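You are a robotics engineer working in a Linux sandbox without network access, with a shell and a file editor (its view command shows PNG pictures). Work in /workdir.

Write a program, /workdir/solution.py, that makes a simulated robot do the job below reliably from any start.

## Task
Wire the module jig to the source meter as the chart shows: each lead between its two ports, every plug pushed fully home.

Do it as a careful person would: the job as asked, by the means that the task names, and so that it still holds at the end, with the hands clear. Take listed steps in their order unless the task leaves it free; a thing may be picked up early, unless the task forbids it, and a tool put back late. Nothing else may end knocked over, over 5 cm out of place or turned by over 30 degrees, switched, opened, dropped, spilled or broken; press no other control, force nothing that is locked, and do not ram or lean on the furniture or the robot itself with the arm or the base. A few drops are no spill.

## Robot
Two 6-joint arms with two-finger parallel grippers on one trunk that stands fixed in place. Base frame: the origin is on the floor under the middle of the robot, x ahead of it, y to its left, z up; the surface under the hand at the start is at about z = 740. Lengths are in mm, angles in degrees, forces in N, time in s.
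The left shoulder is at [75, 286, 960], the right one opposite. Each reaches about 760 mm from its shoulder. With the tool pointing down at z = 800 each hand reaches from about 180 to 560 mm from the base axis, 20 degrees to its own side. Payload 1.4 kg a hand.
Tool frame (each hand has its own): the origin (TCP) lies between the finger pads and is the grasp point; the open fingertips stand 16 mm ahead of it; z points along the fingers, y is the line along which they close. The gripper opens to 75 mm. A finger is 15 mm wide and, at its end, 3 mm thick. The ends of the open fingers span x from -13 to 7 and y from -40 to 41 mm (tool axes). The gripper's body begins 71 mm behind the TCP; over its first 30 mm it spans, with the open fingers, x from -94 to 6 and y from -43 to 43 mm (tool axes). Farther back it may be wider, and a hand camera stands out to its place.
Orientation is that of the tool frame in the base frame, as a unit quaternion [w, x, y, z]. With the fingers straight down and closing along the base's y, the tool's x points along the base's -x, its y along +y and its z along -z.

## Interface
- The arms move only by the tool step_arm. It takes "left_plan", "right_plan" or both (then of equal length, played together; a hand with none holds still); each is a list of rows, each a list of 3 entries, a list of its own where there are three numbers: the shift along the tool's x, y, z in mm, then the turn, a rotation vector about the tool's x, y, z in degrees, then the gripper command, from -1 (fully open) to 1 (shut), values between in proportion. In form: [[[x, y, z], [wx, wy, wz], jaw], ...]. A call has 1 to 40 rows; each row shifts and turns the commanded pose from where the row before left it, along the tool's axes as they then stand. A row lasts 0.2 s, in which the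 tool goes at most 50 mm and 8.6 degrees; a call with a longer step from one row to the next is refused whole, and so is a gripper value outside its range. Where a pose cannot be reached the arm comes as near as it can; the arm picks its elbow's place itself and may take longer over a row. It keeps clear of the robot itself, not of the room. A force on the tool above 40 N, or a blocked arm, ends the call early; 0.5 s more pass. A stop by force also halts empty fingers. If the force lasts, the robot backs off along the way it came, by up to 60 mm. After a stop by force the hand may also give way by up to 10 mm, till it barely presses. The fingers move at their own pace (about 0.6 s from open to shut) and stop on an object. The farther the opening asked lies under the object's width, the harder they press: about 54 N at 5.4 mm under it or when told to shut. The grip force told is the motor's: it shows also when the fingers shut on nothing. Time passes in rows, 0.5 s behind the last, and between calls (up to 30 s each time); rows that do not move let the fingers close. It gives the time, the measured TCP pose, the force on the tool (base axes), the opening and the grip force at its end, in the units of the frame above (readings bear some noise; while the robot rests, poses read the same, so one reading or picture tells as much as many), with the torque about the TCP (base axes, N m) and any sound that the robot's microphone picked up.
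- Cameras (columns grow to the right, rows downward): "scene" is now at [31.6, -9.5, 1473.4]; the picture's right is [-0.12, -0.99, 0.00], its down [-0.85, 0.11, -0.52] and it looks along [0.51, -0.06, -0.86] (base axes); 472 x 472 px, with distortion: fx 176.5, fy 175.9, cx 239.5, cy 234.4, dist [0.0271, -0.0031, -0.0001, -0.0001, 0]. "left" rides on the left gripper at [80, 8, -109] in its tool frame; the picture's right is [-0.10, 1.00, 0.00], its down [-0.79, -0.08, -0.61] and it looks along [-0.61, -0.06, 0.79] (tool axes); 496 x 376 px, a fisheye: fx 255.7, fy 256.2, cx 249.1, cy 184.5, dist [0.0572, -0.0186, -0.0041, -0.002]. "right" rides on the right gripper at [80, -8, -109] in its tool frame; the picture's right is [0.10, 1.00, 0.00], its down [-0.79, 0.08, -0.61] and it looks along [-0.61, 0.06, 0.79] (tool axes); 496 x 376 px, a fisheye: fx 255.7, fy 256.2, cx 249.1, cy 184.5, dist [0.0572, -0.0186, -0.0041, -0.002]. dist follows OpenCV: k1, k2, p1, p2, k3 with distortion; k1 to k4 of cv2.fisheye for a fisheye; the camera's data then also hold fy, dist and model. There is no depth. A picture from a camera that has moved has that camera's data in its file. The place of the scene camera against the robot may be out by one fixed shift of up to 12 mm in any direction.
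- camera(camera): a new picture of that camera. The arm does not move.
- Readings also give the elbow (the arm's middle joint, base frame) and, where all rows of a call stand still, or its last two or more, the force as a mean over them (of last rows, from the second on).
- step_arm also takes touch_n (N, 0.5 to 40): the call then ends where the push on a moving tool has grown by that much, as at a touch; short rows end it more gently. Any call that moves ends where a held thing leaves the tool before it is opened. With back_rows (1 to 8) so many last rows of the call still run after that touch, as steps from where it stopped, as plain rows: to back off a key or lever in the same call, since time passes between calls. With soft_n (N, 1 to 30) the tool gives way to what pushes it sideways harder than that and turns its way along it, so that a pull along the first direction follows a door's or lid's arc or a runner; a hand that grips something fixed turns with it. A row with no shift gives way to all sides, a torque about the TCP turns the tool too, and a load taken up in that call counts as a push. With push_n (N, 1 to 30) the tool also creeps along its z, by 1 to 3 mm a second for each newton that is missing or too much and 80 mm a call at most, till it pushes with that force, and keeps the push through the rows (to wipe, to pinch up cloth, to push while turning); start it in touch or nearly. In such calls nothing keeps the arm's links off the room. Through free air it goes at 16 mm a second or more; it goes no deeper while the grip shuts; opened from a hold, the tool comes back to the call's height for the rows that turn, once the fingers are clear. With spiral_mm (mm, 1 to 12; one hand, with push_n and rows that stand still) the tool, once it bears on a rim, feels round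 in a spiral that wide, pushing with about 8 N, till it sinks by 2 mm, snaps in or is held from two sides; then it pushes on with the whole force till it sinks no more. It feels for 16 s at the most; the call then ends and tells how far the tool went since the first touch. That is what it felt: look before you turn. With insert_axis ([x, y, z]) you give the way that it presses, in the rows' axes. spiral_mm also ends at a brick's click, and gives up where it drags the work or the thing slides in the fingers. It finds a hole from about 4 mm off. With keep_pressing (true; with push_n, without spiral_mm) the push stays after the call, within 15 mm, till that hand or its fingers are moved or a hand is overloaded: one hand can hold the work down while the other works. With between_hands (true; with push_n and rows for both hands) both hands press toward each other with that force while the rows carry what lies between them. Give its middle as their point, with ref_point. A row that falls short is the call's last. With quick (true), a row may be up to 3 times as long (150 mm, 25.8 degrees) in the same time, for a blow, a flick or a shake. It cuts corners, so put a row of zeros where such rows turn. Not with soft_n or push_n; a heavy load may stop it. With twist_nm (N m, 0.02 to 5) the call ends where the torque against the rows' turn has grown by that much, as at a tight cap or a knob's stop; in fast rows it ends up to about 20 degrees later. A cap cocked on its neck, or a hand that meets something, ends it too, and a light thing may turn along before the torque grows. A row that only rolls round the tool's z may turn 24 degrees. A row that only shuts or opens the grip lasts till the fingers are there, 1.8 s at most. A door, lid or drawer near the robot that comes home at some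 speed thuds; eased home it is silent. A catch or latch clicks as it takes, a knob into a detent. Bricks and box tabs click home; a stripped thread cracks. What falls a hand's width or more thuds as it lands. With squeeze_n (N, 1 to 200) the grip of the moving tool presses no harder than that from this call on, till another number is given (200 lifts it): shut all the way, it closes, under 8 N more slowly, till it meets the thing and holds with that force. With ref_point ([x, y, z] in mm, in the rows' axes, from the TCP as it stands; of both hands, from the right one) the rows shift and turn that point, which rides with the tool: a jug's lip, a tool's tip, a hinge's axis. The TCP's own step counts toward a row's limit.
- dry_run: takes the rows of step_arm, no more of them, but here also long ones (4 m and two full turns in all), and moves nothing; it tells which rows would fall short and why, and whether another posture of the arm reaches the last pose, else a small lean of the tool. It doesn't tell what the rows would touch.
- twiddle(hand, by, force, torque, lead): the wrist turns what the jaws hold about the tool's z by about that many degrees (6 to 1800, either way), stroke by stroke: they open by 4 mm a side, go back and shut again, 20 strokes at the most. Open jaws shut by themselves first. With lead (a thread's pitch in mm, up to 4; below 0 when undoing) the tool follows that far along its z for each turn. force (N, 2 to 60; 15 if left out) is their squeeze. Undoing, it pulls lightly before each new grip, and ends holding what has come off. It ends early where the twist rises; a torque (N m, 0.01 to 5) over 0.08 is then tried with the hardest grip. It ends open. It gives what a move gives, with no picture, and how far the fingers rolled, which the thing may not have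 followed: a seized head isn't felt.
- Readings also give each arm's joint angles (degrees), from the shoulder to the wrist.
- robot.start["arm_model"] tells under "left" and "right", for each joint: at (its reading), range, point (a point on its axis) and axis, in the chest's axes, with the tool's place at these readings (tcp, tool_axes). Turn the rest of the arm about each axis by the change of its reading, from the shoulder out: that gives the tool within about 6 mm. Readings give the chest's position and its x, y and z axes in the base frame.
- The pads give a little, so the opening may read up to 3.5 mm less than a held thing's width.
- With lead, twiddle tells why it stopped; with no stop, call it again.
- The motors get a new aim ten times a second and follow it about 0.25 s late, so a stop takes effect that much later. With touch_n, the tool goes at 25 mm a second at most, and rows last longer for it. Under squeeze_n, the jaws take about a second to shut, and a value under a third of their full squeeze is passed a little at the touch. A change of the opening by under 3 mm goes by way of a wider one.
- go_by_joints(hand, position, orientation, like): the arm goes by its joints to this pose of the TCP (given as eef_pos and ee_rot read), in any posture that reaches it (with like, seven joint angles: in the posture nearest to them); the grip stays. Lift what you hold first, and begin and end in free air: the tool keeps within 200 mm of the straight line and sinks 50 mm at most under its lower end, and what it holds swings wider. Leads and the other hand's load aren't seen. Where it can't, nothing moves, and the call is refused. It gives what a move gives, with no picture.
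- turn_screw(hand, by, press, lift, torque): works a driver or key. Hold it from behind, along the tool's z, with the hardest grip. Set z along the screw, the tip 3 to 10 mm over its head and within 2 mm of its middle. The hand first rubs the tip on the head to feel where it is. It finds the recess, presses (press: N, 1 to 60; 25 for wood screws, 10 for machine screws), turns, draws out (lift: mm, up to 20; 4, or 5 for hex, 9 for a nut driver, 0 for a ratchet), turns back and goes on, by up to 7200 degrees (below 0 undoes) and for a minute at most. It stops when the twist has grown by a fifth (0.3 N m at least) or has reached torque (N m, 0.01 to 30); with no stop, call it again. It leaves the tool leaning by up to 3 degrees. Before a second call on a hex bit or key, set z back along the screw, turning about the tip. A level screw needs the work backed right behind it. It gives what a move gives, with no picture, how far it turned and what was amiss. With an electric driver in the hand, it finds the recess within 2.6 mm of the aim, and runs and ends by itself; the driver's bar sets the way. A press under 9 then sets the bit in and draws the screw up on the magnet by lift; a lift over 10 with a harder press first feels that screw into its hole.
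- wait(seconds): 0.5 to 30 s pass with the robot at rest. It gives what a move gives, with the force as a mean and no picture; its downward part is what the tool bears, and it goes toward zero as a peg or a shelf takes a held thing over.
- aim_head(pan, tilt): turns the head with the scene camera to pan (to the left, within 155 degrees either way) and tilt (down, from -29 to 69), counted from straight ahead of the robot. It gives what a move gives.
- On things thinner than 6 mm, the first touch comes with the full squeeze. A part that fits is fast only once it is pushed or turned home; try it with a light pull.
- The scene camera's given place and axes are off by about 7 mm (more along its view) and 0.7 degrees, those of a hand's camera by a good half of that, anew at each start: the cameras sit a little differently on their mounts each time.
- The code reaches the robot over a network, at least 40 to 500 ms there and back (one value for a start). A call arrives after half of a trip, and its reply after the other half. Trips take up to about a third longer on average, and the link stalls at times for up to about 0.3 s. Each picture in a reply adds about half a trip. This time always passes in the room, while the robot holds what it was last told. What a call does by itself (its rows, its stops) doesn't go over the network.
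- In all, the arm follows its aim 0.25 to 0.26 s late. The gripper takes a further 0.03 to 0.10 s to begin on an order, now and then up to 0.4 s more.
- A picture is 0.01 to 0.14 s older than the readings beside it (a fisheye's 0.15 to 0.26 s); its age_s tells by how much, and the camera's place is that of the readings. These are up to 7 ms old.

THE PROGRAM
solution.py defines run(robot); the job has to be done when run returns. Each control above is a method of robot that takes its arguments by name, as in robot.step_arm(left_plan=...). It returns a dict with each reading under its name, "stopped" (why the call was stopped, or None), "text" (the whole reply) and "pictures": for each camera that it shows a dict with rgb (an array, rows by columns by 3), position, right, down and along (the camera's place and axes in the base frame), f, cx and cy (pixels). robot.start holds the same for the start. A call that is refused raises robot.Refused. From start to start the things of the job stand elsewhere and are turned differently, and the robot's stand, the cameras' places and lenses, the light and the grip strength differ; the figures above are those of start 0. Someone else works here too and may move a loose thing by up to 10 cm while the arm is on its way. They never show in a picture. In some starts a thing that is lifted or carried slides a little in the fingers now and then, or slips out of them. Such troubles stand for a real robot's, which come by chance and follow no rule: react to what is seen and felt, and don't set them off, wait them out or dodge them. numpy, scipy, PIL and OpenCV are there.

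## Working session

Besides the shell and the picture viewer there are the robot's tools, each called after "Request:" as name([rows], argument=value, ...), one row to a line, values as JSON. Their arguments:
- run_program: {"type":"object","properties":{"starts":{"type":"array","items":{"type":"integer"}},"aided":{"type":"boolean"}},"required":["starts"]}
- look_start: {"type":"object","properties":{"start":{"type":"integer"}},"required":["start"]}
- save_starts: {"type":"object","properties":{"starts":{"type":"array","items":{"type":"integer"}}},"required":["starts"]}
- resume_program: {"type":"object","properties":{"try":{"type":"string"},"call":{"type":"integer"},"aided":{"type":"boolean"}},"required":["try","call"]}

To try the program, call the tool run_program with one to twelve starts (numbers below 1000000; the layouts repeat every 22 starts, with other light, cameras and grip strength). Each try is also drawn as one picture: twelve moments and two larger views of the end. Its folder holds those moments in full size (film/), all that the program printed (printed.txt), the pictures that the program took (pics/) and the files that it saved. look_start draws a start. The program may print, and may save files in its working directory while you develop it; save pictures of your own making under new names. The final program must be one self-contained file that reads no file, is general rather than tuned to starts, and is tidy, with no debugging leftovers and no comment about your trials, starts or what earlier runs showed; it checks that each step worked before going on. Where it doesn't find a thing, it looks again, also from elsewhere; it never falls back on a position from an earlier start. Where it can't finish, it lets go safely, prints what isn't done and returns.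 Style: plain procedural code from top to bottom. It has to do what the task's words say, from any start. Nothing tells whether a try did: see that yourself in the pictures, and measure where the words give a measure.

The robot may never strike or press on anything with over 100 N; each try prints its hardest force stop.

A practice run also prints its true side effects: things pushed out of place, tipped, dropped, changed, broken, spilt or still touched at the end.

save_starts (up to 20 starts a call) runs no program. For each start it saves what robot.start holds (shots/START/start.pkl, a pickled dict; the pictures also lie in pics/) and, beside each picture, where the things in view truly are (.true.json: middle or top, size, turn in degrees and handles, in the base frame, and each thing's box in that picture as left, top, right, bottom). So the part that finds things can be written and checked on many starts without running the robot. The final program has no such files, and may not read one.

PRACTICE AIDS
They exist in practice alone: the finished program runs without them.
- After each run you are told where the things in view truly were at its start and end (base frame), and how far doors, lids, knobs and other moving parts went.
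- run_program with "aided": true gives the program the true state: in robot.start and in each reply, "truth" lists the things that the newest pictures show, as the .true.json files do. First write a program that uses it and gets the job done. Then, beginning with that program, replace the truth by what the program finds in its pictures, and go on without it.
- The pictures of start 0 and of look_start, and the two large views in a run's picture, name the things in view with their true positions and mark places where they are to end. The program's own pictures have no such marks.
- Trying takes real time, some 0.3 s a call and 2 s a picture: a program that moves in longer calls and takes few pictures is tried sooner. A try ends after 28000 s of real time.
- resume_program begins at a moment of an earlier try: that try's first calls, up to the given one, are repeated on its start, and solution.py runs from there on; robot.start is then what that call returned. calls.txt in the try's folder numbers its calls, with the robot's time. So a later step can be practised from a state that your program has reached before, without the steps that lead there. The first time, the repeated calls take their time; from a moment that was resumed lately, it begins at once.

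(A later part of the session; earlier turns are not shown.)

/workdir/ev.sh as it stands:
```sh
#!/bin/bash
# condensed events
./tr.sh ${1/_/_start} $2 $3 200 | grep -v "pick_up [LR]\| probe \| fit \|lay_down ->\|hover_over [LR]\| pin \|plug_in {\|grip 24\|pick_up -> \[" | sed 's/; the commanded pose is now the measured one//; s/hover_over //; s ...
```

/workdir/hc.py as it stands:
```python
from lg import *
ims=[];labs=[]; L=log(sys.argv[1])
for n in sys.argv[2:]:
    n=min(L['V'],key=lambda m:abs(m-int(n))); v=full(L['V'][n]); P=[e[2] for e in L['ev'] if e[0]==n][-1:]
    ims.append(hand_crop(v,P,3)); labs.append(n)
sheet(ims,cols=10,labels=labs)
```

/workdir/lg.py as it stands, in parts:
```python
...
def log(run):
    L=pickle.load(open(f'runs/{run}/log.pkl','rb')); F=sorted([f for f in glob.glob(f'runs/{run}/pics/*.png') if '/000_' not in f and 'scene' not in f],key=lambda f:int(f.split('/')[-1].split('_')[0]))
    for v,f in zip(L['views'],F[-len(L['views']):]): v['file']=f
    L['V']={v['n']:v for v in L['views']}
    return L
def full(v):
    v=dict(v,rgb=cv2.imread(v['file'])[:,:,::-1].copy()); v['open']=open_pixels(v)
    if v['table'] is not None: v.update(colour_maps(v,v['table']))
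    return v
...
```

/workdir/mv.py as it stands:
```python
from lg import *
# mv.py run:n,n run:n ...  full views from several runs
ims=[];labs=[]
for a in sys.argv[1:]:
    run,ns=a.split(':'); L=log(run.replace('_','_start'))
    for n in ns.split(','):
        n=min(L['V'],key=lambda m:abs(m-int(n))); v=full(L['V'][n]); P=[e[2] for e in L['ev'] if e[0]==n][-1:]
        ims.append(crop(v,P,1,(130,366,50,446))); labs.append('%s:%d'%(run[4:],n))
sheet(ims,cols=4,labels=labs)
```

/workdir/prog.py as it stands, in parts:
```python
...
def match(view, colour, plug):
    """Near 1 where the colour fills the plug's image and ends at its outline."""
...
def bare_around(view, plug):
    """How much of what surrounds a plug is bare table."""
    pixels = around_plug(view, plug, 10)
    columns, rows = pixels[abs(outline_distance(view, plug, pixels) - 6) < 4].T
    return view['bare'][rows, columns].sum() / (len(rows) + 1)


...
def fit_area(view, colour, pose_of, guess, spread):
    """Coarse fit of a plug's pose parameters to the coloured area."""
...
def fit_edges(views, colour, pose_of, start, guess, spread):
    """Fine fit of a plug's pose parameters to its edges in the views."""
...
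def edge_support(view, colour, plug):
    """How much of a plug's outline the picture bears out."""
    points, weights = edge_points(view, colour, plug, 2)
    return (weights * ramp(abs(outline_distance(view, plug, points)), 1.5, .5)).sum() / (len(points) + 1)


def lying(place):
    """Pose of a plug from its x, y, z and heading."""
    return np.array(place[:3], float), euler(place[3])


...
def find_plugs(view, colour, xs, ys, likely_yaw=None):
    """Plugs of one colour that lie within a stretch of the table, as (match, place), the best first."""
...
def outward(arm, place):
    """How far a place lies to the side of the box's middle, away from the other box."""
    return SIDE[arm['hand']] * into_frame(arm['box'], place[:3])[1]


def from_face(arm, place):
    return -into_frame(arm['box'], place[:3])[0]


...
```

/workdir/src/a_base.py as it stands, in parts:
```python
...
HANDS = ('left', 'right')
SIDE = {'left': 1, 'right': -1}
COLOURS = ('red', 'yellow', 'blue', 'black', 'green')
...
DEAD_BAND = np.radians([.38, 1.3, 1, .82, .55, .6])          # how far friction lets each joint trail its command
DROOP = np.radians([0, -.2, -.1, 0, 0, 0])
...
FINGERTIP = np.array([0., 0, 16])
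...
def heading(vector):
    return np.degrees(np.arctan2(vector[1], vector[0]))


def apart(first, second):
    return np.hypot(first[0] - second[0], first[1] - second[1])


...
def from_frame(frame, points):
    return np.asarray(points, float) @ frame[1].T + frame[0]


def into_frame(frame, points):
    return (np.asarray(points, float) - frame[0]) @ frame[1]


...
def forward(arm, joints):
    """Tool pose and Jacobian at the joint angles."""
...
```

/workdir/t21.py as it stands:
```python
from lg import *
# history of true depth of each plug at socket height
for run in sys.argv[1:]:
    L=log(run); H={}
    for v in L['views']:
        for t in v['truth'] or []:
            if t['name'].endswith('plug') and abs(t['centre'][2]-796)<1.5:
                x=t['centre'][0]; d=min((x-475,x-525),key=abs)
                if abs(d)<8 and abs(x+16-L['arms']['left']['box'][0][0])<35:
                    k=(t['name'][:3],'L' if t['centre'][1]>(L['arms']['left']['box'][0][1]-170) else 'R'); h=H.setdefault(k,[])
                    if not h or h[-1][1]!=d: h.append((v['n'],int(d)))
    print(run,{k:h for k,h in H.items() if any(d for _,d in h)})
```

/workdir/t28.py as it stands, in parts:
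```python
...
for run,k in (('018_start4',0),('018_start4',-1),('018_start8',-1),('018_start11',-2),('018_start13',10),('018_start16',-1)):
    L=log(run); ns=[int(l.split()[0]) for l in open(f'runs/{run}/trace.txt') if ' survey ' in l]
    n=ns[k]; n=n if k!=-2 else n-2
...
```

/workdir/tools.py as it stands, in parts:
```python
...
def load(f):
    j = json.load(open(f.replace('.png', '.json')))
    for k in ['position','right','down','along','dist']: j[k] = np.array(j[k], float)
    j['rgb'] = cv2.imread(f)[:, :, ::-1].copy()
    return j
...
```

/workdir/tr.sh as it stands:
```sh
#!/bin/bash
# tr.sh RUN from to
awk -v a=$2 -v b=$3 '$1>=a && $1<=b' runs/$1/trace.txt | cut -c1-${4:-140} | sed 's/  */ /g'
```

View /workdir/tmp/a.png

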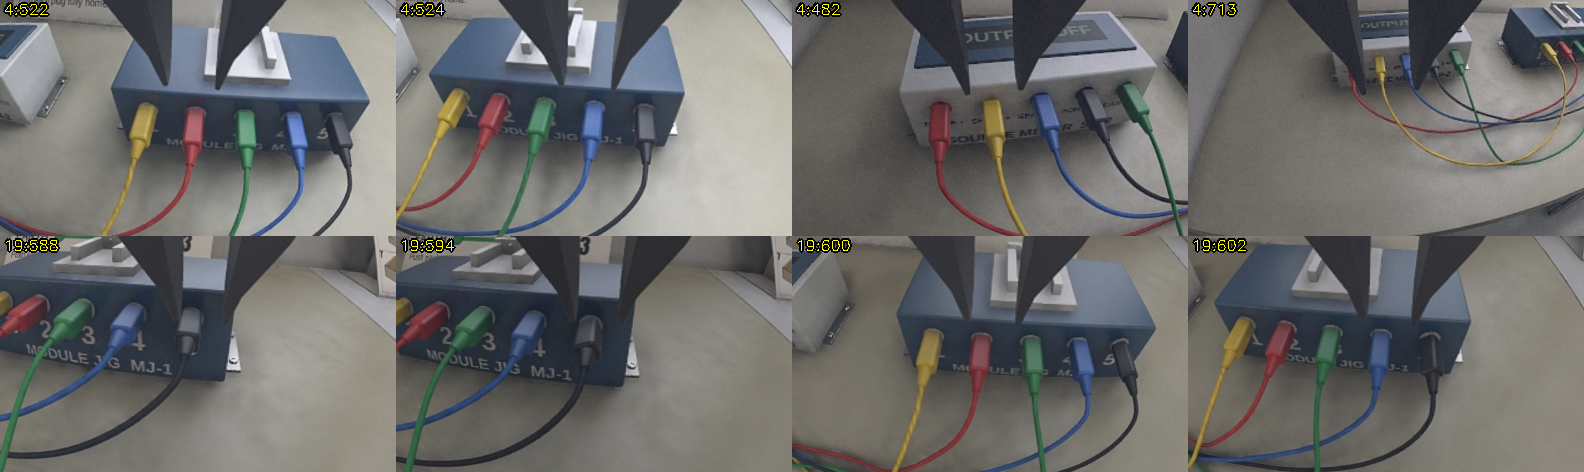

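```bash
cd /workdir && for s in 4 8 11 13 15 16 19 0; do echo -n "$s: "; grep -B1 "plug_in -> home" runs/020_start$s/trace.txt | grep push | awk '{printf "%s ", $4}'; echo; awk '/press_all [LR]/{p=1} p&&/grip 7/{printf "%s ",$4} /press_all ->/{p=0}' runs/020_start$s/trace.txt; echo; done; ./tr.sh 020_start19 459 512; cat > t33.py <<'E'
from lg import *
L=log('020_start19'); arm=L['arms']['right']
for n,h,names,cmds,q,o in L['fo']:
    if 553<n<598 or 505<n<512:
        T=forward(arm,q+arm['offsets'])[0]; print(n,names[-2:],into_frame(arm['box'],from_frame(T,FINGERTIP)),L['calls'][n-1][2]['right_force'],L['calls'][n-1][2]['right_width'])
E
python t33.py
```

```text
4: [17.6 [16.6 [16.0 [19.7 [19.9 [18.1 [15.8 [19.0 [16.6 [19.7 
13.80 13.80 13.80 13.80 13.80 13.40 13.80 13.80 13.40 13.40 
8: [16.9 [18.8 [20.0 [18.9 [17.5 [17.8 [19.1 [17.6 [17.6 [20.0 
13.60 13.60 13.60 13.60 13.60 13.60 13.60 13.60 13.60 13.60 
11: [20.1 [18.1 [20.9 [17.3 [19.5 [18.1 [18.3 [20.0 [18.8 [20.9 
13.60 13.60 13.60 13.60 13.60 13.80 13.60 13.60 13.60 13.80 
13: [16.9 [17.3 [18.6 [17.6 [19.5 [18.6 [16.9 [21.3 [16.8 [17.6 
13.80 13.40 13.40 13.80 13.80 13.80 13.80 13.80 13.80 13.40 
15: [16.5 [20.0 [21.5 [17.5 [17.2 [18.8 [18.8 [18.6 [19.1 [22.8 
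13.50 13.50 13.90 13.50 13.50 13.50 13.50 13.90 13.50 13.50 
16: [20.9 [19.4 [19.4 [17.0 [17.5 [20.0 [17.8 [17.1 [18.1 [18.4 
13.60 13.60 13.60 13.60 13.60 13.60 13.60 13.60 13.60 13.60 
19: [19.4 [20.7 [16.8 [19.6 [18.8 [17.1 [18.7 [18.7 [21.8 [17.1 
13.70 13.70 13.70 13.70 13.70 13.70 13.90 13.90 7.40 13.50 8.10 6.70 
0: [18.8 [20.5 [19.8 [18.8 [20.2 [18.9 [19.1 [18.7 [16.9 [19.9 
13.60 13.60 13.60 13.60 13.60 13.20 13.40 13.60 13.60 13.60 
465 survey r-bla[489,-315,280]
465 hover_over R {black R [488.6 -314.5 747.0 279.8] {0 32 0 7 rear -9.00 26.00 0.00}} t=869
467 hover_over -> ([488.2 -313.9 746.8 278.8] {0 32 0 7 rear -9.00 26.00 0.00} #467)
467 pick_up R black [488.2 -313.9 746.8 278.8] {0 32 0 7 rear -9.00 26.00 0.00} #467 t=876
469 fit 1 [488.9 -313.1 746.7 278.5] 0.88 err [-0.5 23.2 -0.3] tilt 90 tipz 761.15
469 fit 2 [489.2 -316.3 744.9 278.5] 0.90 err [2.7 23.1 -2.1] tilt 90 tipz 761.15
469 fit 1 [489.0 -313.6 746.5 278.5] 0.89 err [0.0 23.2 -0.5] tilt 90 tipz 761.15
471 fit 1 [487.7 -312.4 746.5 278.1] 0.86 err [-1.5 22.1 -0.5] tilt 90 tipz 739.83
472 grip 15.20 15.10 0.10
473 grip 7 13.70 39.20
475 hold [11.5 -0.1 3.9 32.7] 0.90 [462.0 -317.0 772.0 -82.4 90.0]
475 pick_up -> [11.5 -0.1 3.9 32.7]
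475 plug_in {R black [0.0 0.0 0.0] [11.5 -0.1 3.9 32.7]} t=887
476 !! stopped in row 11 (right hand): the held thing left the tool; the commanded pose is now the measured one ['heard: thud']
476 plug_in -> snagged
477 grip 18 18.50 0.10
483 survey r-bla[481,-322,278]
483 hover_over R {black R [481.2 -321.9 747.0 278.1] {0 32 0 7 rear -9.00 26.00 0.00}} t=901
485 hover_over -> ([482.2 -321.5 746.8 277.7] {0 32 0 7 rear -9.00 26.00 0.00} #485)
485 pick_up R black [482.2 -321.5 746.8 277.7] {0 32 0 7 rear -9.00 26.00 0.00} #485 t=908
487 fit 1 [482.4 -320.1 746.7 277.7] 0.87 err [-0.8 22.7 -0.3] tilt 90 tipz 759.27
487 fit 2 [482.8 -323.2 744.9 277.7] 0.89 err [2.3 22.6 -2.1] tilt 90 tipz 759.27
487 fit 1 [482.4 -320.5 746.5 277.6] 0.87 err [-0.5 22.7 -0.5] tilt 90 tipz 759.27
489 fit 1 [481.2 -320.4 746.5 278.0] 0.89 err [-0.4 22.5 -0.5] tilt 90 tipz 740.29
491 fit 1 [480.4 -320.2 746.5 277.4] 0.90 err [-1.9 22.8 -0.5] tilt 90 tipz 740.19
493 fit 1 [480.0 -320.5 746.5 276.8] 0.91 err [-1.9 22.3 -0.5] tilt 90 tipz 740.17
494 grip 15.20 15.30 0.00
495 grip 7 13.70 39.60
497 hold [9.2 -0.2 1.1 32.6] 0.83 [444.0 -326.0 770.0 -86.3 90.0]
497 pick_up -> [9.2 -0.2 1.1 32.6]
497 plug_in {R black [0.0 0.0 0.0] [9.2 -0.2 1.1 32.6]} t=925
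499 pin [-26.9 -4.4 -4.4] hold [9.1 -0.1 1.1 32.5] drift [0.0 -0.5] [480.0 -271.0 793.0 -1.8 89.0]
499 probe [0.0 0.0 0.0] ()
501 pin [-8.0 -6.8 -3.9] hold [8.8 -0.2 1.0 32.3] drift [-0.5 -0.5] [499.0 -273.0 793.0 -1.8 88.0]
503 pin [-0.5 -5.6 -4.7] hold [8.4 -0.3 0.9 32.1] drift [-0.5 -0.5] [507.0 -272.0 792.0 -1.8 88.0]
505 pin [-0.3 -2.6 -2.4] hold [8.2 -0.3 0.8 31.9] drift [0.0 0.0] [507.0 -269.0 795.0 -1.8 87.0]
507 pin [1.9 0.3 -0.0] hold [7.8 -0.2 0.7 31.8] drift [-1.0 0.5] [509.0 -267.0 798.0 -1.8 88.0]
508 push 3 [6.0 0.4 -0.7] [-7.8 0.6 2.2]
509 push 8 [13.6 -0.0 0.2] [-10.9 0.9 1.1]
510 !! None ['heard: snap']
510 push 18 [17.1 0.0 -0.9] [-6.1 1.2 1.7]
510 plug_in -> home
511 grip 24.70 24.70 0.00
512 press_all L t=954
506 ['plug_in', 'move'] [-39.9 -78.1   0.3] [-1.2, 0.1, -3.1] 13.7
508 ['g', 'push'] [-35.6 -80.9  -0.6] [-7.8, 0.6, 2.2] 13.7
509 ['g', 'push'] [-28.  -81.4  -0.3] [-10.9, 0.9, 1.1] 13.7
510 ['g', 'push'] [-24.6 -81.7  -1. ] [-6.1, 1.2, 1.7] 13.7
511 ['grip', 'rest'] [-24.6 -84.9  -1. ] [-4.2, -0.7, 0.4] 24.7
555 ['grip_in_socket', 'move'] [-24.7  78.  -10. ] [-0.2, -1.0, 0.4] 24.7
556 ['grip', 'rest'] [-23.2  80.4  -9.7] [-5.1, -1.4, -0.1] 13.7
557 ['g', 'push'] [-22.9  80.5  -9.6] [-6.7, -1.5, 0.9] 13.7
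558 ['grip', 'rest'] [-19.   80.3  -6.1] [-4.2, -1.9, -0.1] 24.7
559 ['let_go', 'move'] [-31.6  76.7   1.5] [-1.0, -0.4, -2.9] 24.8
560 ['grip_in_socket', 'move'] [-23.5  32.1  13.2] [-0.6, 1.4, 1.7] 24.7
562 ['grip_in_socket', 'move'] [-25.1  38.4  -7.8] [0.4, -0.4, 1.9] 24.7
563 ['grip', 'rest'] [-24.   40.1  -7.4] [-4.8, -0.3, -0.9] 13.9
564 ['g', 'push'] [-23.6  39.9  -7.4] [-5.4, -0.2, 3.2] 13.7
565 ['grip', 'rest'] [-18.7  37.1  -4.1] [-5.0, -1.3, 0.7] 24.7
566 ['let_go', 'move'] [-21.7  37.3  16. ] [-1.0, 0.5, -2.5] 24.7
567 ['grip_in_socket', 'move'] [-23.7  -8.1  13.1] [0.5, 1.0, 1.5] 24.7
569 ['grip_in_socket', 'move'] [-26.   -2.7  -7.5] [0.5, 0.3, 2.7] 24.7
570 ['grip', 'rest'] [-24.9  -0.7  -7.4] [-4.7, 1.2, -0.1] 13.9
571 ['g', 'push'] [-24.5  -0.6  -7.3] [-5.0, 0.8, 3.9] 13.9
572 ['grip', 'rest'] [-23.2  -3.4  -5.7] [-4.8, -1.1, 1.2] 24.8
573 ['let_go', 'move'] [-26.2  -4.   17.2] [0.2, -1.0, -2.0] 24.8
574 ['grip_in_socket', 'move'] [-26.3 -48.1  13.7] [0.7, -0.6, -0.1] 24.8
576 ['grip_in_socket', 'move'] [-27.9 -45.4   6.8] [-3.6, -1.3, 10.1] 24.7
577 ['grip', 'rest'] [-25.5 -43.9   9.5] [-4.8, -0.7, 0.0] 7.4
578 ['grip', 'rest'] [-23.5 -46.   11.6] [-4.5, -0.8, 0.0] 18.4
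579 ['let_go', 'move'] [-27.6 -47.8  34.8] [-0.9, -0.5, -2.0] 18.4
580 ['grip_in_socket', 'move'] [-24.8 -42.1  19.6] [0.3, 0.4, 1.8] 24.5
582 ['grip_in_socket', 'move'] [-25.6 -41.3  -0.8] [0.4, 1.1, 2.1] 24.5
583 ['grip', 'rest'] [-25.1 -40.8  -0.8] [-4.2, 0.5, -0.7] 13.5
584 ['g', 'push'] [-24.7 -41.3  -1. ] [-2.7, 0.6, 5.2] 13.5
585 ['grip', 'rest'] [-24.  -44.   -0.8] [-3.4, -0.2, 0.2] 24.5
586 ['let_go', 'move'] [-28.7 -44.6  22.9] [-0.3, -0.7, -2.8] 24.5
587 ['grip_in_socket', 'move'] [-26.2 -88.5  13.9] [-0.5, 1.1, 0.9] 24.5
589 ['grip_in_socket', 'move'] [-27.4 -84.1   6.3] [-3.6, -0.7, 8.9] 24.5
590 ['grip', 'rest'] [-26.9 -83.    6.7] [-3.0, 0.9, 2.8] 8.1
591 ['grip', 'rest'] [-26.7 -84.6   7. ] [-3.5, 0.4, 0.6] 19.1
592 ['let_go', 'move'] [-30.9 -86.5  30.6] [-1.0, -0.3, -3.1] 19.1
593 ['grip_in_socket', 'move'] [-26.3 -83.4  20. ] [0.8, 0.1, 1.6] 24.1
595 ['grip_in_socket', 'move'] [-27.  -82.5   4.9] [-0.7, -0.1, 3.3] 24.1
596 ['grip', 'rest'] [-23.7 -82.3   7.9] [-4.0, 0.6, 2.5] 6.7
597 ['grip', 'rest'] [-23.9 -85.2   7.9] [-4.3, 0.4, 0.2] 17.6
```

```bash
cd /workdir && cat > t34.py <<'E'
from lg import *
np.set_printoptions(precision=2)
for f in sorted(glob.glob('runs/020_start*/trace.txt')):
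    run=f.split('/')[1]; L=pickle.load(open(f'runs/{run}/log.pkl','rb'))
    for H in HANDS:
        E=[];S=[]
        for n,h,names,cmds,q,o in L['fo']:
            if h==H and o and names[-1]=='move' and names[-2] in('see_sockets','hover_over','go_to_lookout') and len(cmds)>9:
                E.append(np.degrees(cmds[-1]-q-DROOP)); S.append(np.sign(cmds[-2]-cmds[-4]))
        E=np.array(E);S=np.array(S)
        p=np.array([np.median(E[S[:,j]>0,j]) for j in range(6)]); m=np.array([np.median(E[S[:,j]<0,j]) for j in range(6)])
        r=np.where(S>0,E-p,E-m)
        print(run[9:],H[0],(p-m)/2,(p+m)/2,1.5*np.median(abs(r),0))
print(np.degrees(DEAD_BAND))
E
python t34.py; cat runs/020_*/trace.txt | grep " pin " | grep -o "drift [^]]*" | tr -d '[' | awk '{a=$2<0?-$2:$2; b=$3<0?-$3:$3; A[int(a)]++; B[int(b)]++} END{for(i=0;i<11;i++) print i,A[i],B[i]}' | tr '\n' ';'
```

```text
0 l [0.45 1.11 1.01 0.63 0.47 0.59] [ 0.13  0.21 -0.33  0.31  0.09  0.34] [0.16 0.27 0.23 0.2  0.26 0.48]
0 r [0.39 0.57 1.06 0.54 0.67 0.6 ] [ 0.11  0.77 -0.53  0.78 -0.04 -0.05] [0.17 0.26 0.48 0.78 0.3  0.23]
11 l [0.38 0.85 0.91 0.71 0.65 0.16] [ 0.08  0.51 -0.39  0.33  0.16  0.52] [0.1  0.26 0.3  0.21 0.31 0.32]
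11 r [0.4  0.9  0.89 0.72 0.69 0.52] [ 0.18  0.36 -0.3   0.23  0.15  0.07] [0.33 0.11 0.18 0.26 0.26 0.42]
13 l [0.37 0.75 0.94 0.74 0.67 0.49] [ 0.13  0.35 -0.26  0.12  0.11  0.1 ] [0.3  0.2  0.27 0.13 0.18 0.34]
13 r [0.26 0.9  0.93 0.82 0.56 0.38] [ 0.09  0.24 -0.14  0.17  0.18  0.2 ] [0.25 0.25 0.21 0.3  0.19 0.39]
15 l [0.27 1.02 0.9  0.65 0.52 0.53] [ 0.08  0.21 -0.21  0.13  0.06  0.04] [0.3  0.16 0.25 0.17 0.28 0.3 ]
15 r [0.27 1.08 0.84 0.76 0.62 0.46] [-0.09  0.24 -0.06 -0.12  0.12  0.03] [0.16 0.24 0.21 0.22 0.4  0.48]
16 l [0.35 1.13 1.09 0.87 0.68 0.48] [ 0.05  0.16 -0.08 -0.15  0.14  0.19] [0.18 0.21 0.48 0.28 0.3  0.43]
16 r [0.26 0.96 0.86 0.79 0.62 0.64] [ 0.02  0.3  -0.3   0.12  0.26  0.01] [0.26 0.33 0.29 0.32 0.44 0.31]
19 l [0.39 0.95 0.79 0.73 0.72 0.47] [-0.07  0.32 -0.29  0.27  0.07 -0.01] [0.13 0.32 0.49 0.44 0.39 0.4 ]
19 r [0.29 1.14 0.88 0.63 0.51 0.36] [-0.08  0.28 -0.08 -0.03  0.04 -0.01] [0.2  0.26 0.29 0.3  0.42 0.65]
4 l [0.4  1.15 0.76 0.56 0.55 0.63] [ 0.05  0.06 -0.37  0.42  0.03  0.04] [0.15 0.22 0.45 0.45 0.17 0.22]
4 r [0.36 1.01 1.12 0.66 0.57 0.49] [-0.03  0.24 -0.25  0.21 -0.03 -0.06] [0.18 0.44 0.38 0.41 0.25 0.35]
8 l [0.26 0.96 0.9  0.74 0.61 0.43] [-0.06  0.23 -0.1   0.08  0.08  0.11] [0.23 0.26 0.25 0.32 0.3  0.32]
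8 r [0.28 0.74 0.81 0.71 0.43 0.39] [ 0.07  0.35 -0.24  0.18  0.11  0.04] [0.2  0.21 0.33 0.49 0.31 0.49]
[0.38 1.3  1.   0.82 0.55 0.6 ]
0 210 252;1 119 97;2 43 25;3 2 ;4  ;5  ;6  ;7  ;8  ;9  ;10  ;
```

```bash
cd /workdir && python t21.py 020_start{8,11,13,15,16,0} | cut -c1-200; ./ev.sh 020_4 540 710 130 | grep -v "survey$\|renew\|^[a-z]"
```

```text
020_start8 {}
020_start11 {}
020_start13 {}
020_start15 {}
020_start16 {('yel', 'L'): [(259, 7), (274, 0)]}
020_start0 {('gre', 'L'): [(61, 7), (74, 0)], ('yel', 'R'): [(109, 5), (125, 0)], ('blu', 'L'): [(231, 4), (244, 0)], ('gre', 'R'): [(281, 6), (298, 0)], ('yel', 'L'): [(343, 6), (356, 0)], ('red', 'L
550 survey r-bla[295,-104,88]
553 -> ([281.0 -142.6 747.3 -1.3] {0 32 0 7 rear -9.00 26.00 0.00} #552)
554 !! None ["right hand out of reach, approached as far as the arm can: row 2 (row 2: the arm would meet the robot's body; short 
555 pick_up -> None
556 grip 37.20 37.40 0.10
577 pick_up_cable R black [464.2 -223.0 747.0 -60.0] {10 32 0 3 cone 0 17 140.00} t=1130
583 grip 3 2.60 0.10
583 pick_up_cable -> True
583 hoist R [486.4 112.9 795.9] t=1145
585 hoist -> None
586 grip 18 17.60 0.00
600 survey r-bla[276,183,424]
602 -> ([266.8 226.7 747.0 69.7] {0 32 0 7 rear -9.00 26.00 0.00} #602)
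609 grip 15.20 15.40 0.00
610 grip 7 6.70 0.00
611 pick_up -> None
612 grip 18 17.90 0.00
614 !! None ['left hand out of reach, approached as far as the arm can: row 7 (row 7: the arm would meet the other arm; short by 9
627 survey r-bla[292,-101,449]
629 pick_up_cable R black [517.2 -291.0 747.0 -10.0] {10 32 0 3 cone 0 17 140.00} t=1244
631 pick_up_cable -> False
632 grip 36.90 36.80 0.10
645 survey r-bla[276,178,270]
647 -> None
648 !! None ['left hand out of reach, approached as far as the arm can: row 7 (row 7: the arm would meet the other arm; short by 7
650 !! None ['right hand out of reach, approached as far as the arm can: row 2 (row 2: the arm would meet the other arm; short by 
651 !! None ['right hand out of reach, approached as far as the arm can: row 1 (row 1: the arm would meet the other arm; short by 
662 survey r-bla[293,-101,89]
665 -> ([280.4 -151.0 747.4 358.5] {0 32 0 4.50 cone -24 17 130.00} #664)
666 !! None ["right hand out of reach, approached as far as the arm can: row 2 (row 2: the arm would meet the robot's body; short 
667 pick_up -> None
668 grip 27.60 27.80 0.10
681 survey r-bla[443,60,77]
683 -> None
696 survey r-bla[293,-102,89]
698 pick_up_cable R black [502.2 -269.0 747.0 -30.0] {10 32 10 3 cone 0 17 154.33} t=1395
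704 !!  2 (right hand): the force on the tool passed its limit at 43 N (the readings are from after the stop) []
705 grip 3 2.60 1.40
705 pick_up_cable -> True
705 hoist R [486.4 112.9 795.9] t=1411
706 hoist -> None
707 grip 18 17.90 0.10
```

```bash
cd /workdir && python mv.py 020_4:535,543,545,549,700,702,643,665
```

```text
(no output)
```

View /workdir/tmp/a.png

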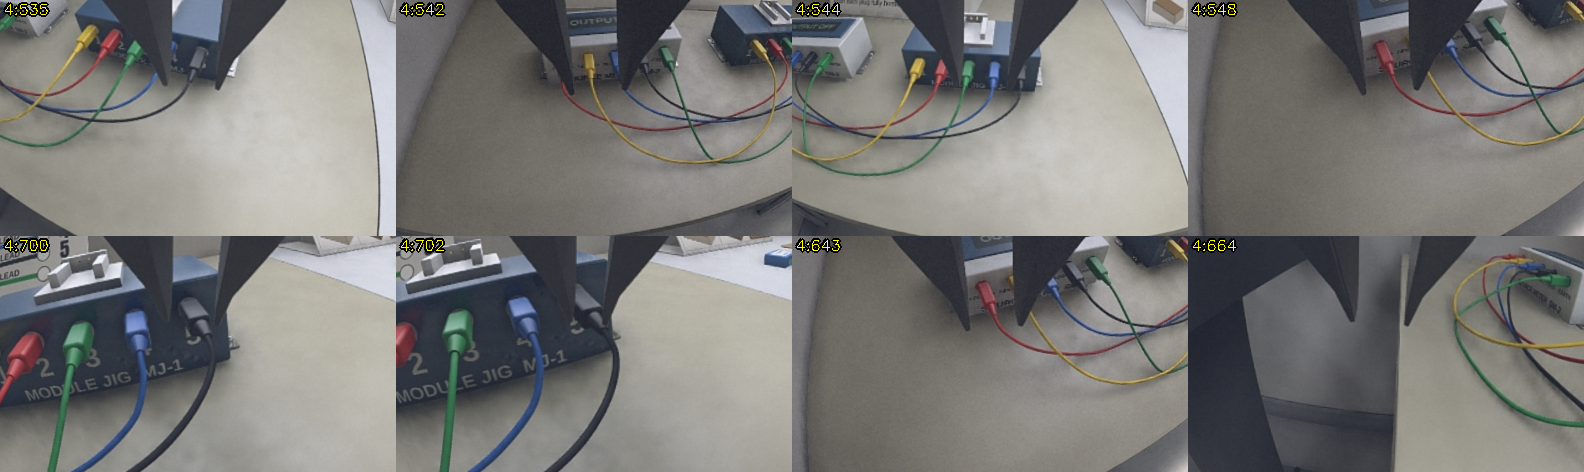

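```bash
cd /workdir && cat > t35.py <<'E'
from lg import *
from multiprocessing import Pool
def one(run):
    L=log(run); out=[]; arms=[L['arms'][h] for h in HANDS]
    for l in open(f'runs/{run}/trace.txt'):
        w=l.split()
        if len(w)<2 or not w[0].isdigit(): continue
        if w[1]=='survey': ns=[m for m in L['V'] if int(w[0])-2<=m<=int(w[0])]; kind=0
        elif w[1]=='hover_over' and 'black' in l: ns=[m for m in L['V'] if m==int(w[0])+2]; kind=1
        else: continue
        for n in ns:
            v=full(L['V'][n]); arm=L['arms'][v['hand']]; x,y,side=*arm['box'][0][:2],SIDE[v['hand']]
            T=[np.array(t['centre']) for t in v['truth'] or [] if t['name']=='black plug']
            b=arm['box'][0]; sh=b-[min((491,541),key=lambda x:abs(x-(arms[0]['box'][0][0]+arms[1]['box'][0][0])/2-4)),min(np.array([-67,-17,33])+170*side,key=lambda y:abs(y-b[1])),b[2]]
            tp=v['tool'][0]
            R=(x+np.array([-255,-10]),sorted([y-240*side,y+330*side])) if kind==0 else (tp[0]+[-50,50],tp[1]+[-50,50])
            for s,p in find_plugs(v,'black',*R):
                if s>.45 and from_face(arm,p)>12: out.append((int(run[9:]),n,kind,any(apart(p,t+sh)<28 and t[2]<760 for t in T),s,bare_around(v,lying(p)),edge_support(v,'black',lying(p)),from_face(arm,p),outward(arm,p)))
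    return out
with Pool(2) as P: D=np.array(sum(P.map(one,[f.split('/')[1] for f in sorted(glob.glob('runs/020_start*/trace.txt')+glob.glob('runs/018_start[48]/trace.txt'))]),[]))
np.save('tmp/gh.npy',D); np.set_printoptions(precision=2)
for k in (0,1):
    for t in (1,0):
        S=D[(D[:,2]==k)&(D[:,3]==t)]; print(k,t,len(S)); print(np.percentile(S[:,4:9],[0,3,10,50,90,97,100],axis=0).T)
E
timeout 570 python t35.py; ./ev.sh 020_15 137 230; ./ev.sh 020_19 50 92; ./ev.sh 020_4 150 167
```

```text
0 1 190
[[  0.45   0.5    0.57   0.76   0.8    0.81   0.84]
 [  0.61   0.75   0.79   0.99   1.     1.     1.  ]
 [  0.41   0.5    0.61   0.91   0.95   0.96   0.96]
 [ 42.59  46.47  50.81 167.32 196.14 218.48 220.78]
 [-41.66 -37.04 -24.05  89.92 141.66 174.92 214.83]]
0 0 303
[[   0.45    0.46    0.48    0.56    0.68    0.73    0.78]
 [   0.31    0.38    0.43    0.66    0.96    0.97    0.99]
 [   0.09    0.11    0.15    0.29    0.46    0.55    0.65]
 [  17.08  115.16  253.77  260.03  270.31  281.97  285.28]
 [-258.47 -205.54 -183.71 -166.47  292.37  304.67  312.07]]
1 1 31
[[  0.65   0.72   0.74   0.82   0.86   0.88   0.88]
 [  0.64   0.64   0.72   0.97   0.98   0.98   0.98]
 [  0.55   0.55   0.69   0.87   0.94   0.94   0.94]
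 [ 34.66  34.73  52.38 125.39 192.68 219.93 221.87]
 [-37.95 -22.92 -13.14  46.81 129.91 144.41 177.56]]
1 0 45
[[   0.45    0.45    0.45    0.51    0.65    0.71    0.72]
 [   0.      0.      0.06    0.71    0.85    0.87    0.88]
 [   0.03    0.04    0.05    0.22    0.34    0.38    0.49]
 [ 260.08  262.49  264.33  290.68  350.53  365.64  366.88]
 [-403.59 -305.29 -206.49 -148.    -19.52   53.99   92.3 ]]
143 survey l-red[423,210,89] r-red[415,-306,270] l-yel[362,294,87] l-blu[522,216,426] r-blu[381,-250,285] l-bl
145 -> ([362.8 185.1 746.8 448.4] {-10 32 0 7 rear -9.00 28.50 10.00} #145)
150 grip 15.20 16.80 7.70
151 grip 28.50 29.00 0.00
153 grip 15.20 14.90 0.10
154 grip 7 13.50 42.50
156 hold [8.1 -0.3 -1.3 30.6] 0.88 [366.0 190.0 774.0 78.7 91.0]
165 push 3 [5.5 -0.5 -0.1] [-4.7 2.0 -0.6]
166 push 8 [38.5 -4.8 21.2] [-7.8 0.0 0.4]
167 !!  1 (left hand): the held thing left the tool []
167 push 18 [37.4 -4.7 20.6] [-1.4 0.6 0.5]
168 push 24 [31.5 -3.1 15.6] [1.4 -1.7 1.1]
169 push -6 [-6.8 5.4 -15.6] [-2.0 0.2 -2.0]
170 plug_in -> missed
171 grip 18 17.80 0.10
178 survey l-red[423,211,89] r-red[416,-307,271] l-yel[365,295,96] l-blu[522,218,430] r-blu[382,-251,285] l-bl
180 -> ([505.4 124.0 747.0 194.4] {180 32 0 7 reversed -2 22.00 120.00} #180)
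185 grip 15.20 14.90 0.20
186 grip 7 13.90 34.90
187 lay_down L [3.0 0.0 1.9 32.4] [455.5 167.2 746.7 260.0] t=404
197 survey l-red[423,211,89] r-red[415,-307,270] l-yel[365,294,97] l-blu[522,218,430] r-blu[382,-251,285] l-bl
199 -> ([460.3 169.9 746.8 282.8] {0 32 0 7 rear -9.00 26.00 0.00} #199)
204 grip 15.20 14.90 0.70
205 grip 7 13.90 45.20
207 hold [12.4 -0.5 4.7 40.4] 0.89 [462.0 177.0 774.0 -75.4 81.0]
207 lay_down L [12.4 -0.5 4.7 40.4] [360.3 148.3 746.7 80.0] t=453
217 survey l-red[423,210,88] r-red[416,-307,270] l-yel[365,293,96] l-blu[522,218,429] r-blu[382,-251,285] l-bl
219 -> ([367.2 135.0 746.8 366.9] {0 32 0 7 front 9 21.00 100.00} #219)
224 grip 15.20 15.50 0.40
225 grip 7 13.90 36.80
226 lay_down L [-9.3 0.0 2.3 31.9] [455.5 167.2 746.7 80.0] t=500
53 survey l-red[420,136,97] r-red[548,-368,283] l-yel[401,361,98] r-yel[542,-142,293] l-blu[432,241,90] r-blu[
55 -> ([543.0 -141.1 747.1 290.5] {0 32 20 7 rear -9.00 26.00 27.33} #55)
60 grip 15.20 16.40 14.60
61 grip 26.00 26.30 0.10
63 grip 15.20 16.00 4.90
64 grip 26.00 25.90 0.00
66 grip 15.20 15.80 4.00
67 grip 26.00 25.70 0.00
67 pick_up -> None
68 grip 36.70 36.70 0.00
75 survey l-red[420,136,97] r-red[548,-369,284] l-yel[401,362,99] r-yel[542,-143,293] l-blu[432,242,90] r-blu[
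77 -> ([542.4 -141.4 747.1 290.8] {0 32 20 7 rear -9.00 26.00 27.33} #77)
82 grip 15.20 15.80 9.60
83 grip 26.00 25.90 0.00
85 grip 15.20 15.70 4.50
86 grip 26.00 25.70 0.00
88 grip 15.20 15.70 4.10
89 grip 26.00 25.60 0.00
89 pick_up -> None
90 grip 36.60 36.50 0.10
155 survey l-red[486,225,105] l-yel[326,228,78] l-blu[422,199,74] r-blu[447,-318,265] l-bla[436,195,446] r-bla
157 -> ([435.1 197.8 747.0 444.7] {0 26 20 4.50 cone -24 17 165.13} #157)
162 grip 15.20 14.70 0.10
163 grip 4.50 7.00 21.10
164 !!  3 (left hand): the held thing left the tool []
164 pick_up -> None
165 grip 18 17.60 0.10
```

```bash
cd /workdir && ./tr.sh 020_start15 156 166; ./tr.sh 020_start19 256 312 | grep -v "fit\|probe" | head -40; python hc.py 020_start19 261 263 267 275 2>&1 | tail -1; cp tmp/a.png tmp/b.png;  python mv.py 020_15:160,164,180 020_19:57,59,263,267,300
```

```text
156 hold [8.1 -0.3 -1.3 30.6] 0.88 [366.0 190.0 774.0 78.7 91.0]
156 pick_up -> [8.1 -0.3 -1.3 30.6]
156 plug_in {L black [0.0 0.0 0.0] [8.1 -0.3 -1.3 30.6]} t=341
158 pin [-27.8 4.2 -3.8] hold [8.1 -0.5 -1.2 30.4] drift [-1.5 0.5] [477.0 117.0 793.0 0.0 89.0]
158 probe [0.0 0.0 0.0] ()
160 pin [-7.0 1.4 0.1] hold [7.9 -0.6 -1.3 30.4] drift [-1.0 0.5] [498.0 115.0 797.0 0.0 89.0]
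162 pin [0.6 2.1 -0.4] hold [8.0 -0.6 -1.2 30.4] drift [-1.0 0.5] [505.0 115.0 797.0 0.0 89.0]
164 pin [2.3 -0.4 -0.3] hold [8.0 -0.6 -1.2 30.4] drift [-0.5 1.0] [507.0 113.0 797.0 0.0 89.0]
165 push 3 [5.5 -0.5 -0.1] [-4.7 2.0 -0.6]
166 push 8 [38.5 -4.8 21.2] [-7.8 0.0 0.4]
258 grip 15.20 16.20 2.70
259 grip 7 13.70 40.00
261 hold [15.4 0.3 -1.0 21.7] 0.71 [438.0 246.0 774.0 71.6 90.0]
261 pick_up -> [15.4 0.3 -1.0 21.7]
261 plug_in {L blue [0.0 0.0 0.0] [15.4 0.3 -1.0 21.7]} t=504
263 pin [-25.5 0.7 -2.2] hold [15.5 0.3 -1.0 21.6] drift [2.5 0.0] [485.0 153.0 794.0 0.0 79.0]
265 pin [-5.3 2.4 0.4] hold [15.6 0.3 -1.0 21.6] drift [-0.5 0.0] [506.0 154.0 796.0 -1.8 79.0]
267 pin [-3.3 0.7 -3.8] hold [15.4 0.3 -1.0 21.7] drift [0.0 0.5] [508.0 153.0 793.0 -1.8 78.0]
269 pin [-2.8 0.7 -3.4] hold [15.4 0.3 -1.0 21.8] drift [-0.5 2.0] [508.0 152.0 794.0 -1.8 78.0]
271 pin [-2.5 0.6 -2.7] hold [15.5 0.3 -1.0 21.8] drift [0.0 2.5] [508.0 152.0 795.0 -1.8 78.0]
272 push 3 [-2.0 0.8 -3.8] [-9.0 1.8 0.8]
273 push 8 [-0.3 0.9 -3.2] [-13.2 1.1 2.2]
276 pin [-6.3 -2.2 5.7] hold [15.5 0.3 -1.0 21.8] drift [0.0 2.0] [504.0 150.0 802.0 0.0 79.0]
278 pin [-3.2 -1.6 5.3] hold [15.6 0.3 -1.0 21.9] drift [0.0 0.0] [508.0 150.0 802.0 -1.8 78.0]
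280 pin [-2.7 -1.3 -0.3] hold [15.7 0.3 -1.0 21.9] drift [0.5 0.5] [508.0 151.0 796.0 -1.8 78.0]
281 push 3 [-2.0 -1.5 -2.7] [-7.7 1.9 0.1]
282 push 8 [-0.1 -1.2 -2.1] [-14.7 0.9 2.2]
285 pin [-6.9 -0.1 3.2] hold [15.8 0.4 -1.0 21.9] drift [0.0 0.5] [504.0 152.0 800.0 0.0 79.0]
287 pin [-3.0 -1.2 1.7] hold [15.9 0.4 -1.0 21.8] drift [0.0 0.0] [508.0 151.0 798.0 -1.8 78.0]
289 pin [-2.1 -1.1 0.2] hold [16.1 0.4 -0.9 21.8] drift [0.5 1.0] [508.0 151.0 797.0 -1.8 78.0]
291 pin [-2.0 -1.0 0.8] hold [16.2 0.4 -0.9 21.7] drift [0.0 1.5] [508.0 151.0 797.0 -1.8 78.0]
292 push 3 [-1.4 -0.5 0.3] [-8.7 2.0 2.0]
293 push 8 [0.6 -0.6 0.8] [-13.6 2.5 3.0]
296 pin [-8.0 1.6 1.4] hold [16.2 0.4 -0.9 21.8] drift [0.0 0.5] [502.0 154.0 797.0 0.0 79.0]
298 pin [-2.2 2.0 -0.3] hold [16.4 0.4 -0.8 21.7] drift [0.0 0.5] [508.0 154.0 796.0 -1.8 78.0]
299 push 3 [-1.2 2.3 -3.4] [-7.1 1.7 1.3]
300 push 8 [0.7 2.3 -2.7] [-11.9 1.8 2.3]
303 pin [-7.4 0.5 2.1] hold [16.4 0.5 -0.9 21.7] drift [-0.5 1.5] [502.0 152.0 798.0 -1.9 78.0]
305 pin [-2.4 -0.6 3.2] hold [16.4 0.5 -0.9 21.8] drift [0.0 0.0] [508.0 151.0 799.0 -1.8 78.0]
307 pin [-2.0 -0.4 0.9] hold [16.5 0.5 -0.8 21.7] drift [0.5 0.0] [508.0 152.0 797.0 0.0 78.0]
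308 push 3 [-1.1 -0.4 -1.1] [-9.7 1.3 1.5]
309 push 8 [0.8 -0.6 -0.5] [-14.6 1.4 2.1]
310 plug_in -> missed
310 lay_down L [16.5 0.5 -0.8 21.7] [459.7 206.8 747.0 80.0] t=580
311 lay_down -> None
312 grip 24.50 24.50 0.10
```

View /workdir/tmp/a.png

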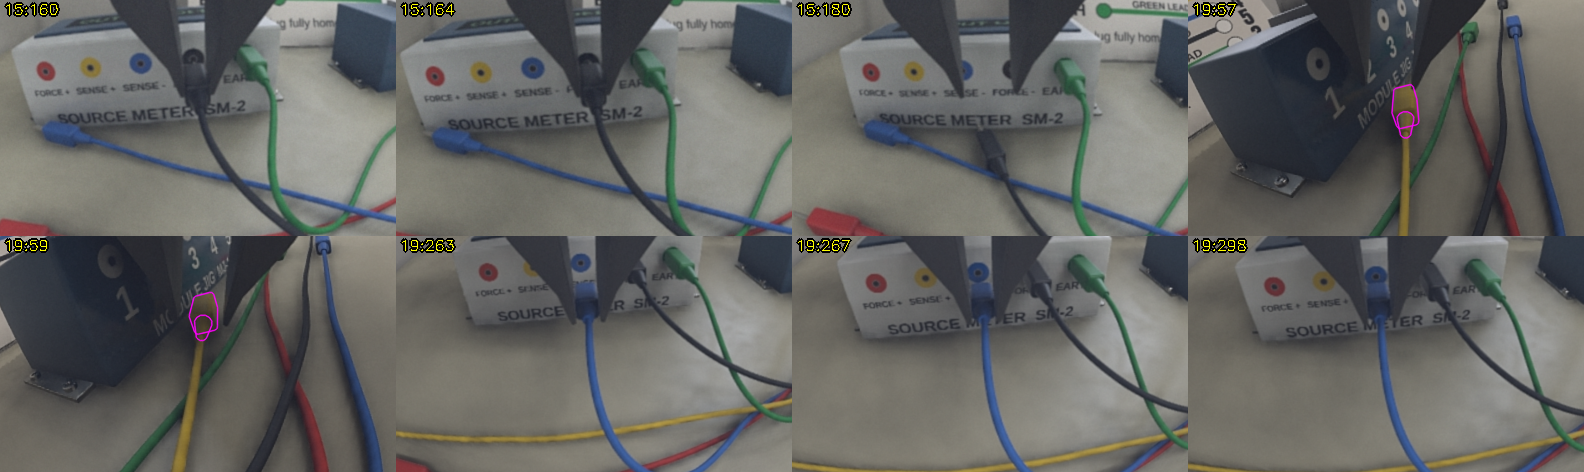

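```bash
cd /workdir && cat > t36.py <<'E'
from lg import *
from multiprocessing import Pool
import re
def one(run):
    L=log(run); out=[]; lines=open(f'runs/{run}/trace.txt').read().split('\n')
    for l in lines:
        m=re.match(r'(\d+) pick_up [LR] (\w+) \[([^]]*)\].*#(\d+)',l)
        if not m: continue
        c=m[2]; p0=np.array(m[3].split(),float); nh=int(m[4])
        hand=L['V'][nh]['hand']; ns=max(n for n in L['V'] if n<nh and L['V'][n]['hand']==hand)
        for kind,n in enumerate((ns,nh)):
            v=full(L['V'][n]); T=L['V'][nh]['truth']; K=[t['corners'] for t in T if t['name']==c+' lead']; P=[np.array(t['centre'],float) for t in T if t['name']==c+' plug']
            if not K or not P: continue
            t=min(P,key=lambda t:apart(t,p0)); K=np.array(K[0]); y=heading(t-K[np.argmin(abs(np.linalg.norm((K-t)[:,:2],axis=1)-31))])
            F=find_plugs(v,c,p0[0]+[-35,35],p0[1]+[-35,35])
            if not F: out.append((int(run[9:]),n,kind,COLOURS.index(c),0,0,0,0,0,0)); continue
            r=[]
            for a in (y,y+180):
                p=fit_area(v,c,lying,(*F[0][1][:3],a),(30,30,.2,90)); p=fit_edges([v],c,lying,p,p,(10,10,.2,30)); r.append([f(v,c,lying(p)) for f in (match,tailed,edge_support)])
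            out.append((int(run[9:]),n,kind,COLOURS.index(c),*r[0],*(np.array(r[0])-r[1])))
    return out
with Pool(2) as P: D=np.array(sum(P.map(one,[f.split('/')[1] for f in sorted(glob.glob('runs/020_start*/trace.txt')+glob.glob('runs/018_start*/trace.txt'))]),[]))
np.save('tmp/fl.npy',D); np.set_printoptions(precision=2)
for w in ((1,0,0),(1,.1,0),(1,.2,0),(1,.1,.5),(1,.2,1),(1,.1,1),(0,0,1),(0,1,0)): print(w,[int(((D[D[:,2]==k,7:]@w)<0).sum()) for k in (0,1)])
print(len(D)); print(D[(D[:,7:]@[1,.1,0]<.06)|(D[:,7:]@[1,.1,.5]<.06)|(D[:,6]<.5)])
E
timeout 570 python t36.py
```

```text
(1, 0, 0) [16, 14]
(1, 0.1, 0) [11, 8]
(1, 0.2, 0) [10, 6]
(1, 0.1, 0.5) [10, 9]
(1, 0.2, 1) [8, 8]
(1, 0.1, 1) [9, 8]
(0, 0, 1) [10, 8]
(0, 1, 0) [10, 6]
470
[[ 11.   336.     1.     0.     0.82   0.56   0.5    0.01   0.14   0.05]
 [ 11.   418.     0.     0.     0.61   0.17   0.67   0.01   0.25   0.15]
 [ 13.   140.     1.     0.     0.87   0.25   0.73  -0.01   0.63   0.08]
 [ 13.   188.     1.     0.     0.64   0.2    0.34   0.14   0.4    0.2 ]
 [ 13.   210.     0.     0.     0.74   0.21   0.47  -0.08  -0.44  -0.12]
 [ 13.   214.     1.     0.     0.7   -0.18   0.26  -0.06  -0.59  -0.16]
 [ 13.   313.     0.     0.     0.76   0.49   0.52  -0.05  -0.13  -0.23]
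 [ 13.   317.     1.     0.     0.69  -0.77   0.37   0.23  -0.77   0.19]
 [ 13.   433.     0.     0.     0.78   0.5    0.51  -0.04  -0.13  -0.26]
 [ 13.   437.     1.     0.     0.53   0.     0.15   0.02   0.    -0.08]
 [ 13.   452.     0.     0.     0.83   0.65   0.74   0.02   0.13   0.18]
 [ 13.   456.     1.     0.     0.53   0.     0.19  -0.09   0.17  -0.11]
 [ 13.   560.     1.     0.     0.82   0.65   0.45   0.04   0.62   0.08]
 [ 13.   577.     0.     0.     0.75  -0.05   0.46  -0.13  -0.95  -0.26]
 [ 13.   581.     1.     0.     0.7    0.22   0.3    0.17   0.22   0.08]
 [ 13.   605.     0.     0.     0.4    0.     0.18  -0.37  -0.25  -0.29]
 [ 13.   609.     1.     0.     0.61   0.     0.2   -0.2   -0.4   -0.16]
 [ 13.   631.     0.     0.     0.91   0.69   0.84   0.04   0.15   0.16]
 [  4.   136.     0.     3.     0.58   0.11   0.75   0.05   0.09   0.11]
 [  4.   206.     0.     3.     0.56   0.46   0.34  -0.01   0.92  -0.02]
 [  4.   208.     1.     3.     0.41   0.82   0.04   0.02   1.34   0.04]
 [  4.   286.     0.     3.     0.49   0.39   0.14  -0.07   0.93  -0.06]
 [  4.   288.     1.     3.     0.43   0.79   0.03   0.01   1.57   0.01]
 [  4.   364.     0.     3.     0.58   0.23   0.3    0.08   0.01   0.13]
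 [  4.   366.     1.     3.     0.41   0.81   0.03   0.02   1.3    0.03]
 [  4.   377.     0.     3.     0.56   0.56   0.36  -0.03   1.18   0.05]
 [  4.   379.     1.     3.     0.4    0.74   0.04  -0.06   1.15   0.02]
 [  4.   390.     0.     3.     0.61   0.78   0.21   0.08   0.19   0.03]
 [  4.   392.     1.     3.     0.39   0.27   0.    -0.06   0.41  -0.05]
 [  4.   411.     0.     3.     0.51   1.     0.19  -0.03   1.38   0.03]
 [  4.   413.     1.     3.     0.42   0.8    0.05  -0.01   1.54   0.02]
 [  4.   424.     0.     3.     0.45   0.26   0.07  -0.01  -0.74   0.03]
 [  4.   426.     1.     3.     0.51   0.     0.26   0.     0.    -0.  ]
 [  4.   437.     0.     3.     0.52   0.41   0.32   0.03  -0.49   0.18]
 [  4.   439.     1.     3.     0.38   0.87   0.03   0.01   1.75   0.01]
 [  4.   449.     0.     3.     0.53  -0.04   0.12  -0.03   0.32  -0.01]
 [  4.   451.     1.     3.     0.4    0.72   0.03   0.02   1.37   0.02]
 [  4.   463.     0.     3.     0.51   0.43   0.27   0.03  -0.57   0.02]
 [  4.   465.     1.     3.     0.51   0.     0.25  -0.03   0.     0.04]
 [  8.   404.     0.     3.     0.58   0.02   0.42  -0.13   0.72   0.14]
 [  8.   408.     1.     3.     0.51  -0.05   0.4   -0.17  -0.19  -0.  ]
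 [  8.   429.     1.     3.     0.44   0.     0.4    0.31   0.     0.38]
 [  8.   441.     1.     3.     0.46  -0.     0.35  -0.15  -0.03   0.15]
 [  8.   449.     0.     3.     0.67   0.65   0.47   0.03   1.5    0.1 ]
 [  8.   453.     1.     3.     0.48  -0.     0.4    0.28  -0.     0.34]
 [  8.   470.     1.     3.     0.48   0.     0.35   0.33   0.     0.32]
 [  8.   478.     0.     3.     0.58  -0.16   0.45  -0.12  -0.01   0.09]
 [  8.   482.     1.     3.     0.44   0.66   0.23   0.19   0.66   0.16]
 [  8.   494.     1.     3.     0.45   0.57   0.32   0.28   0.57   0.3 ]
 [  8.   502.     0.     3.     0.64   0.12   0.45  -0.05   0.55   0.08]
 [  8.   506.     1.     3.     0.43   0.94   0.27   0.22   0.94   0.18]
 [  8.   518.     1.     3.     0.45   0.     0.41   0.3    0.     0.32]
 [ 15.   176.     0.     3.     0.73  -0.     0.71  -0.01  -0.97   0.2 ]
 [  4.   153.     0.     3.     0.54   0.73   0.54  -0.02   0.46   0.16]
 [  4.   550.     0.     3.     0.7    0.9    0.13   0.24   0.85  -0.11]
 [  4.   552.     1.     3.     0.71   1.     0.37   0.09   2.     0.13]
 [  4.   600.     0.     3.     0.     0.     0.     0.     0.     0.  ]
 [  4.   602.     1.     3.     0.43  -0.     0.15   0.05   0.46   0.08]
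 [  4.   662.     0.     3.     0.68   0.74   0.12   0.23   0.77  -0.12]
 [  4.   664.     1.     3.     0.72   1.     0.37   0.07   2.     0.15]
 [  4.   736.     0.     3.     0.     0.     0.     0.     0.     0.  ]
 [  4.   738.     1.     3.     0.43   0.39   0.06   0.08   0.73   0.01]
 [  4.   757.     0.     3.     0.     0.     0.     0.     0.     0.  ]
 [  4.   759.     1.     3.     0.37   0.36   0.05  -0.11   0.59  -0.09]]
```

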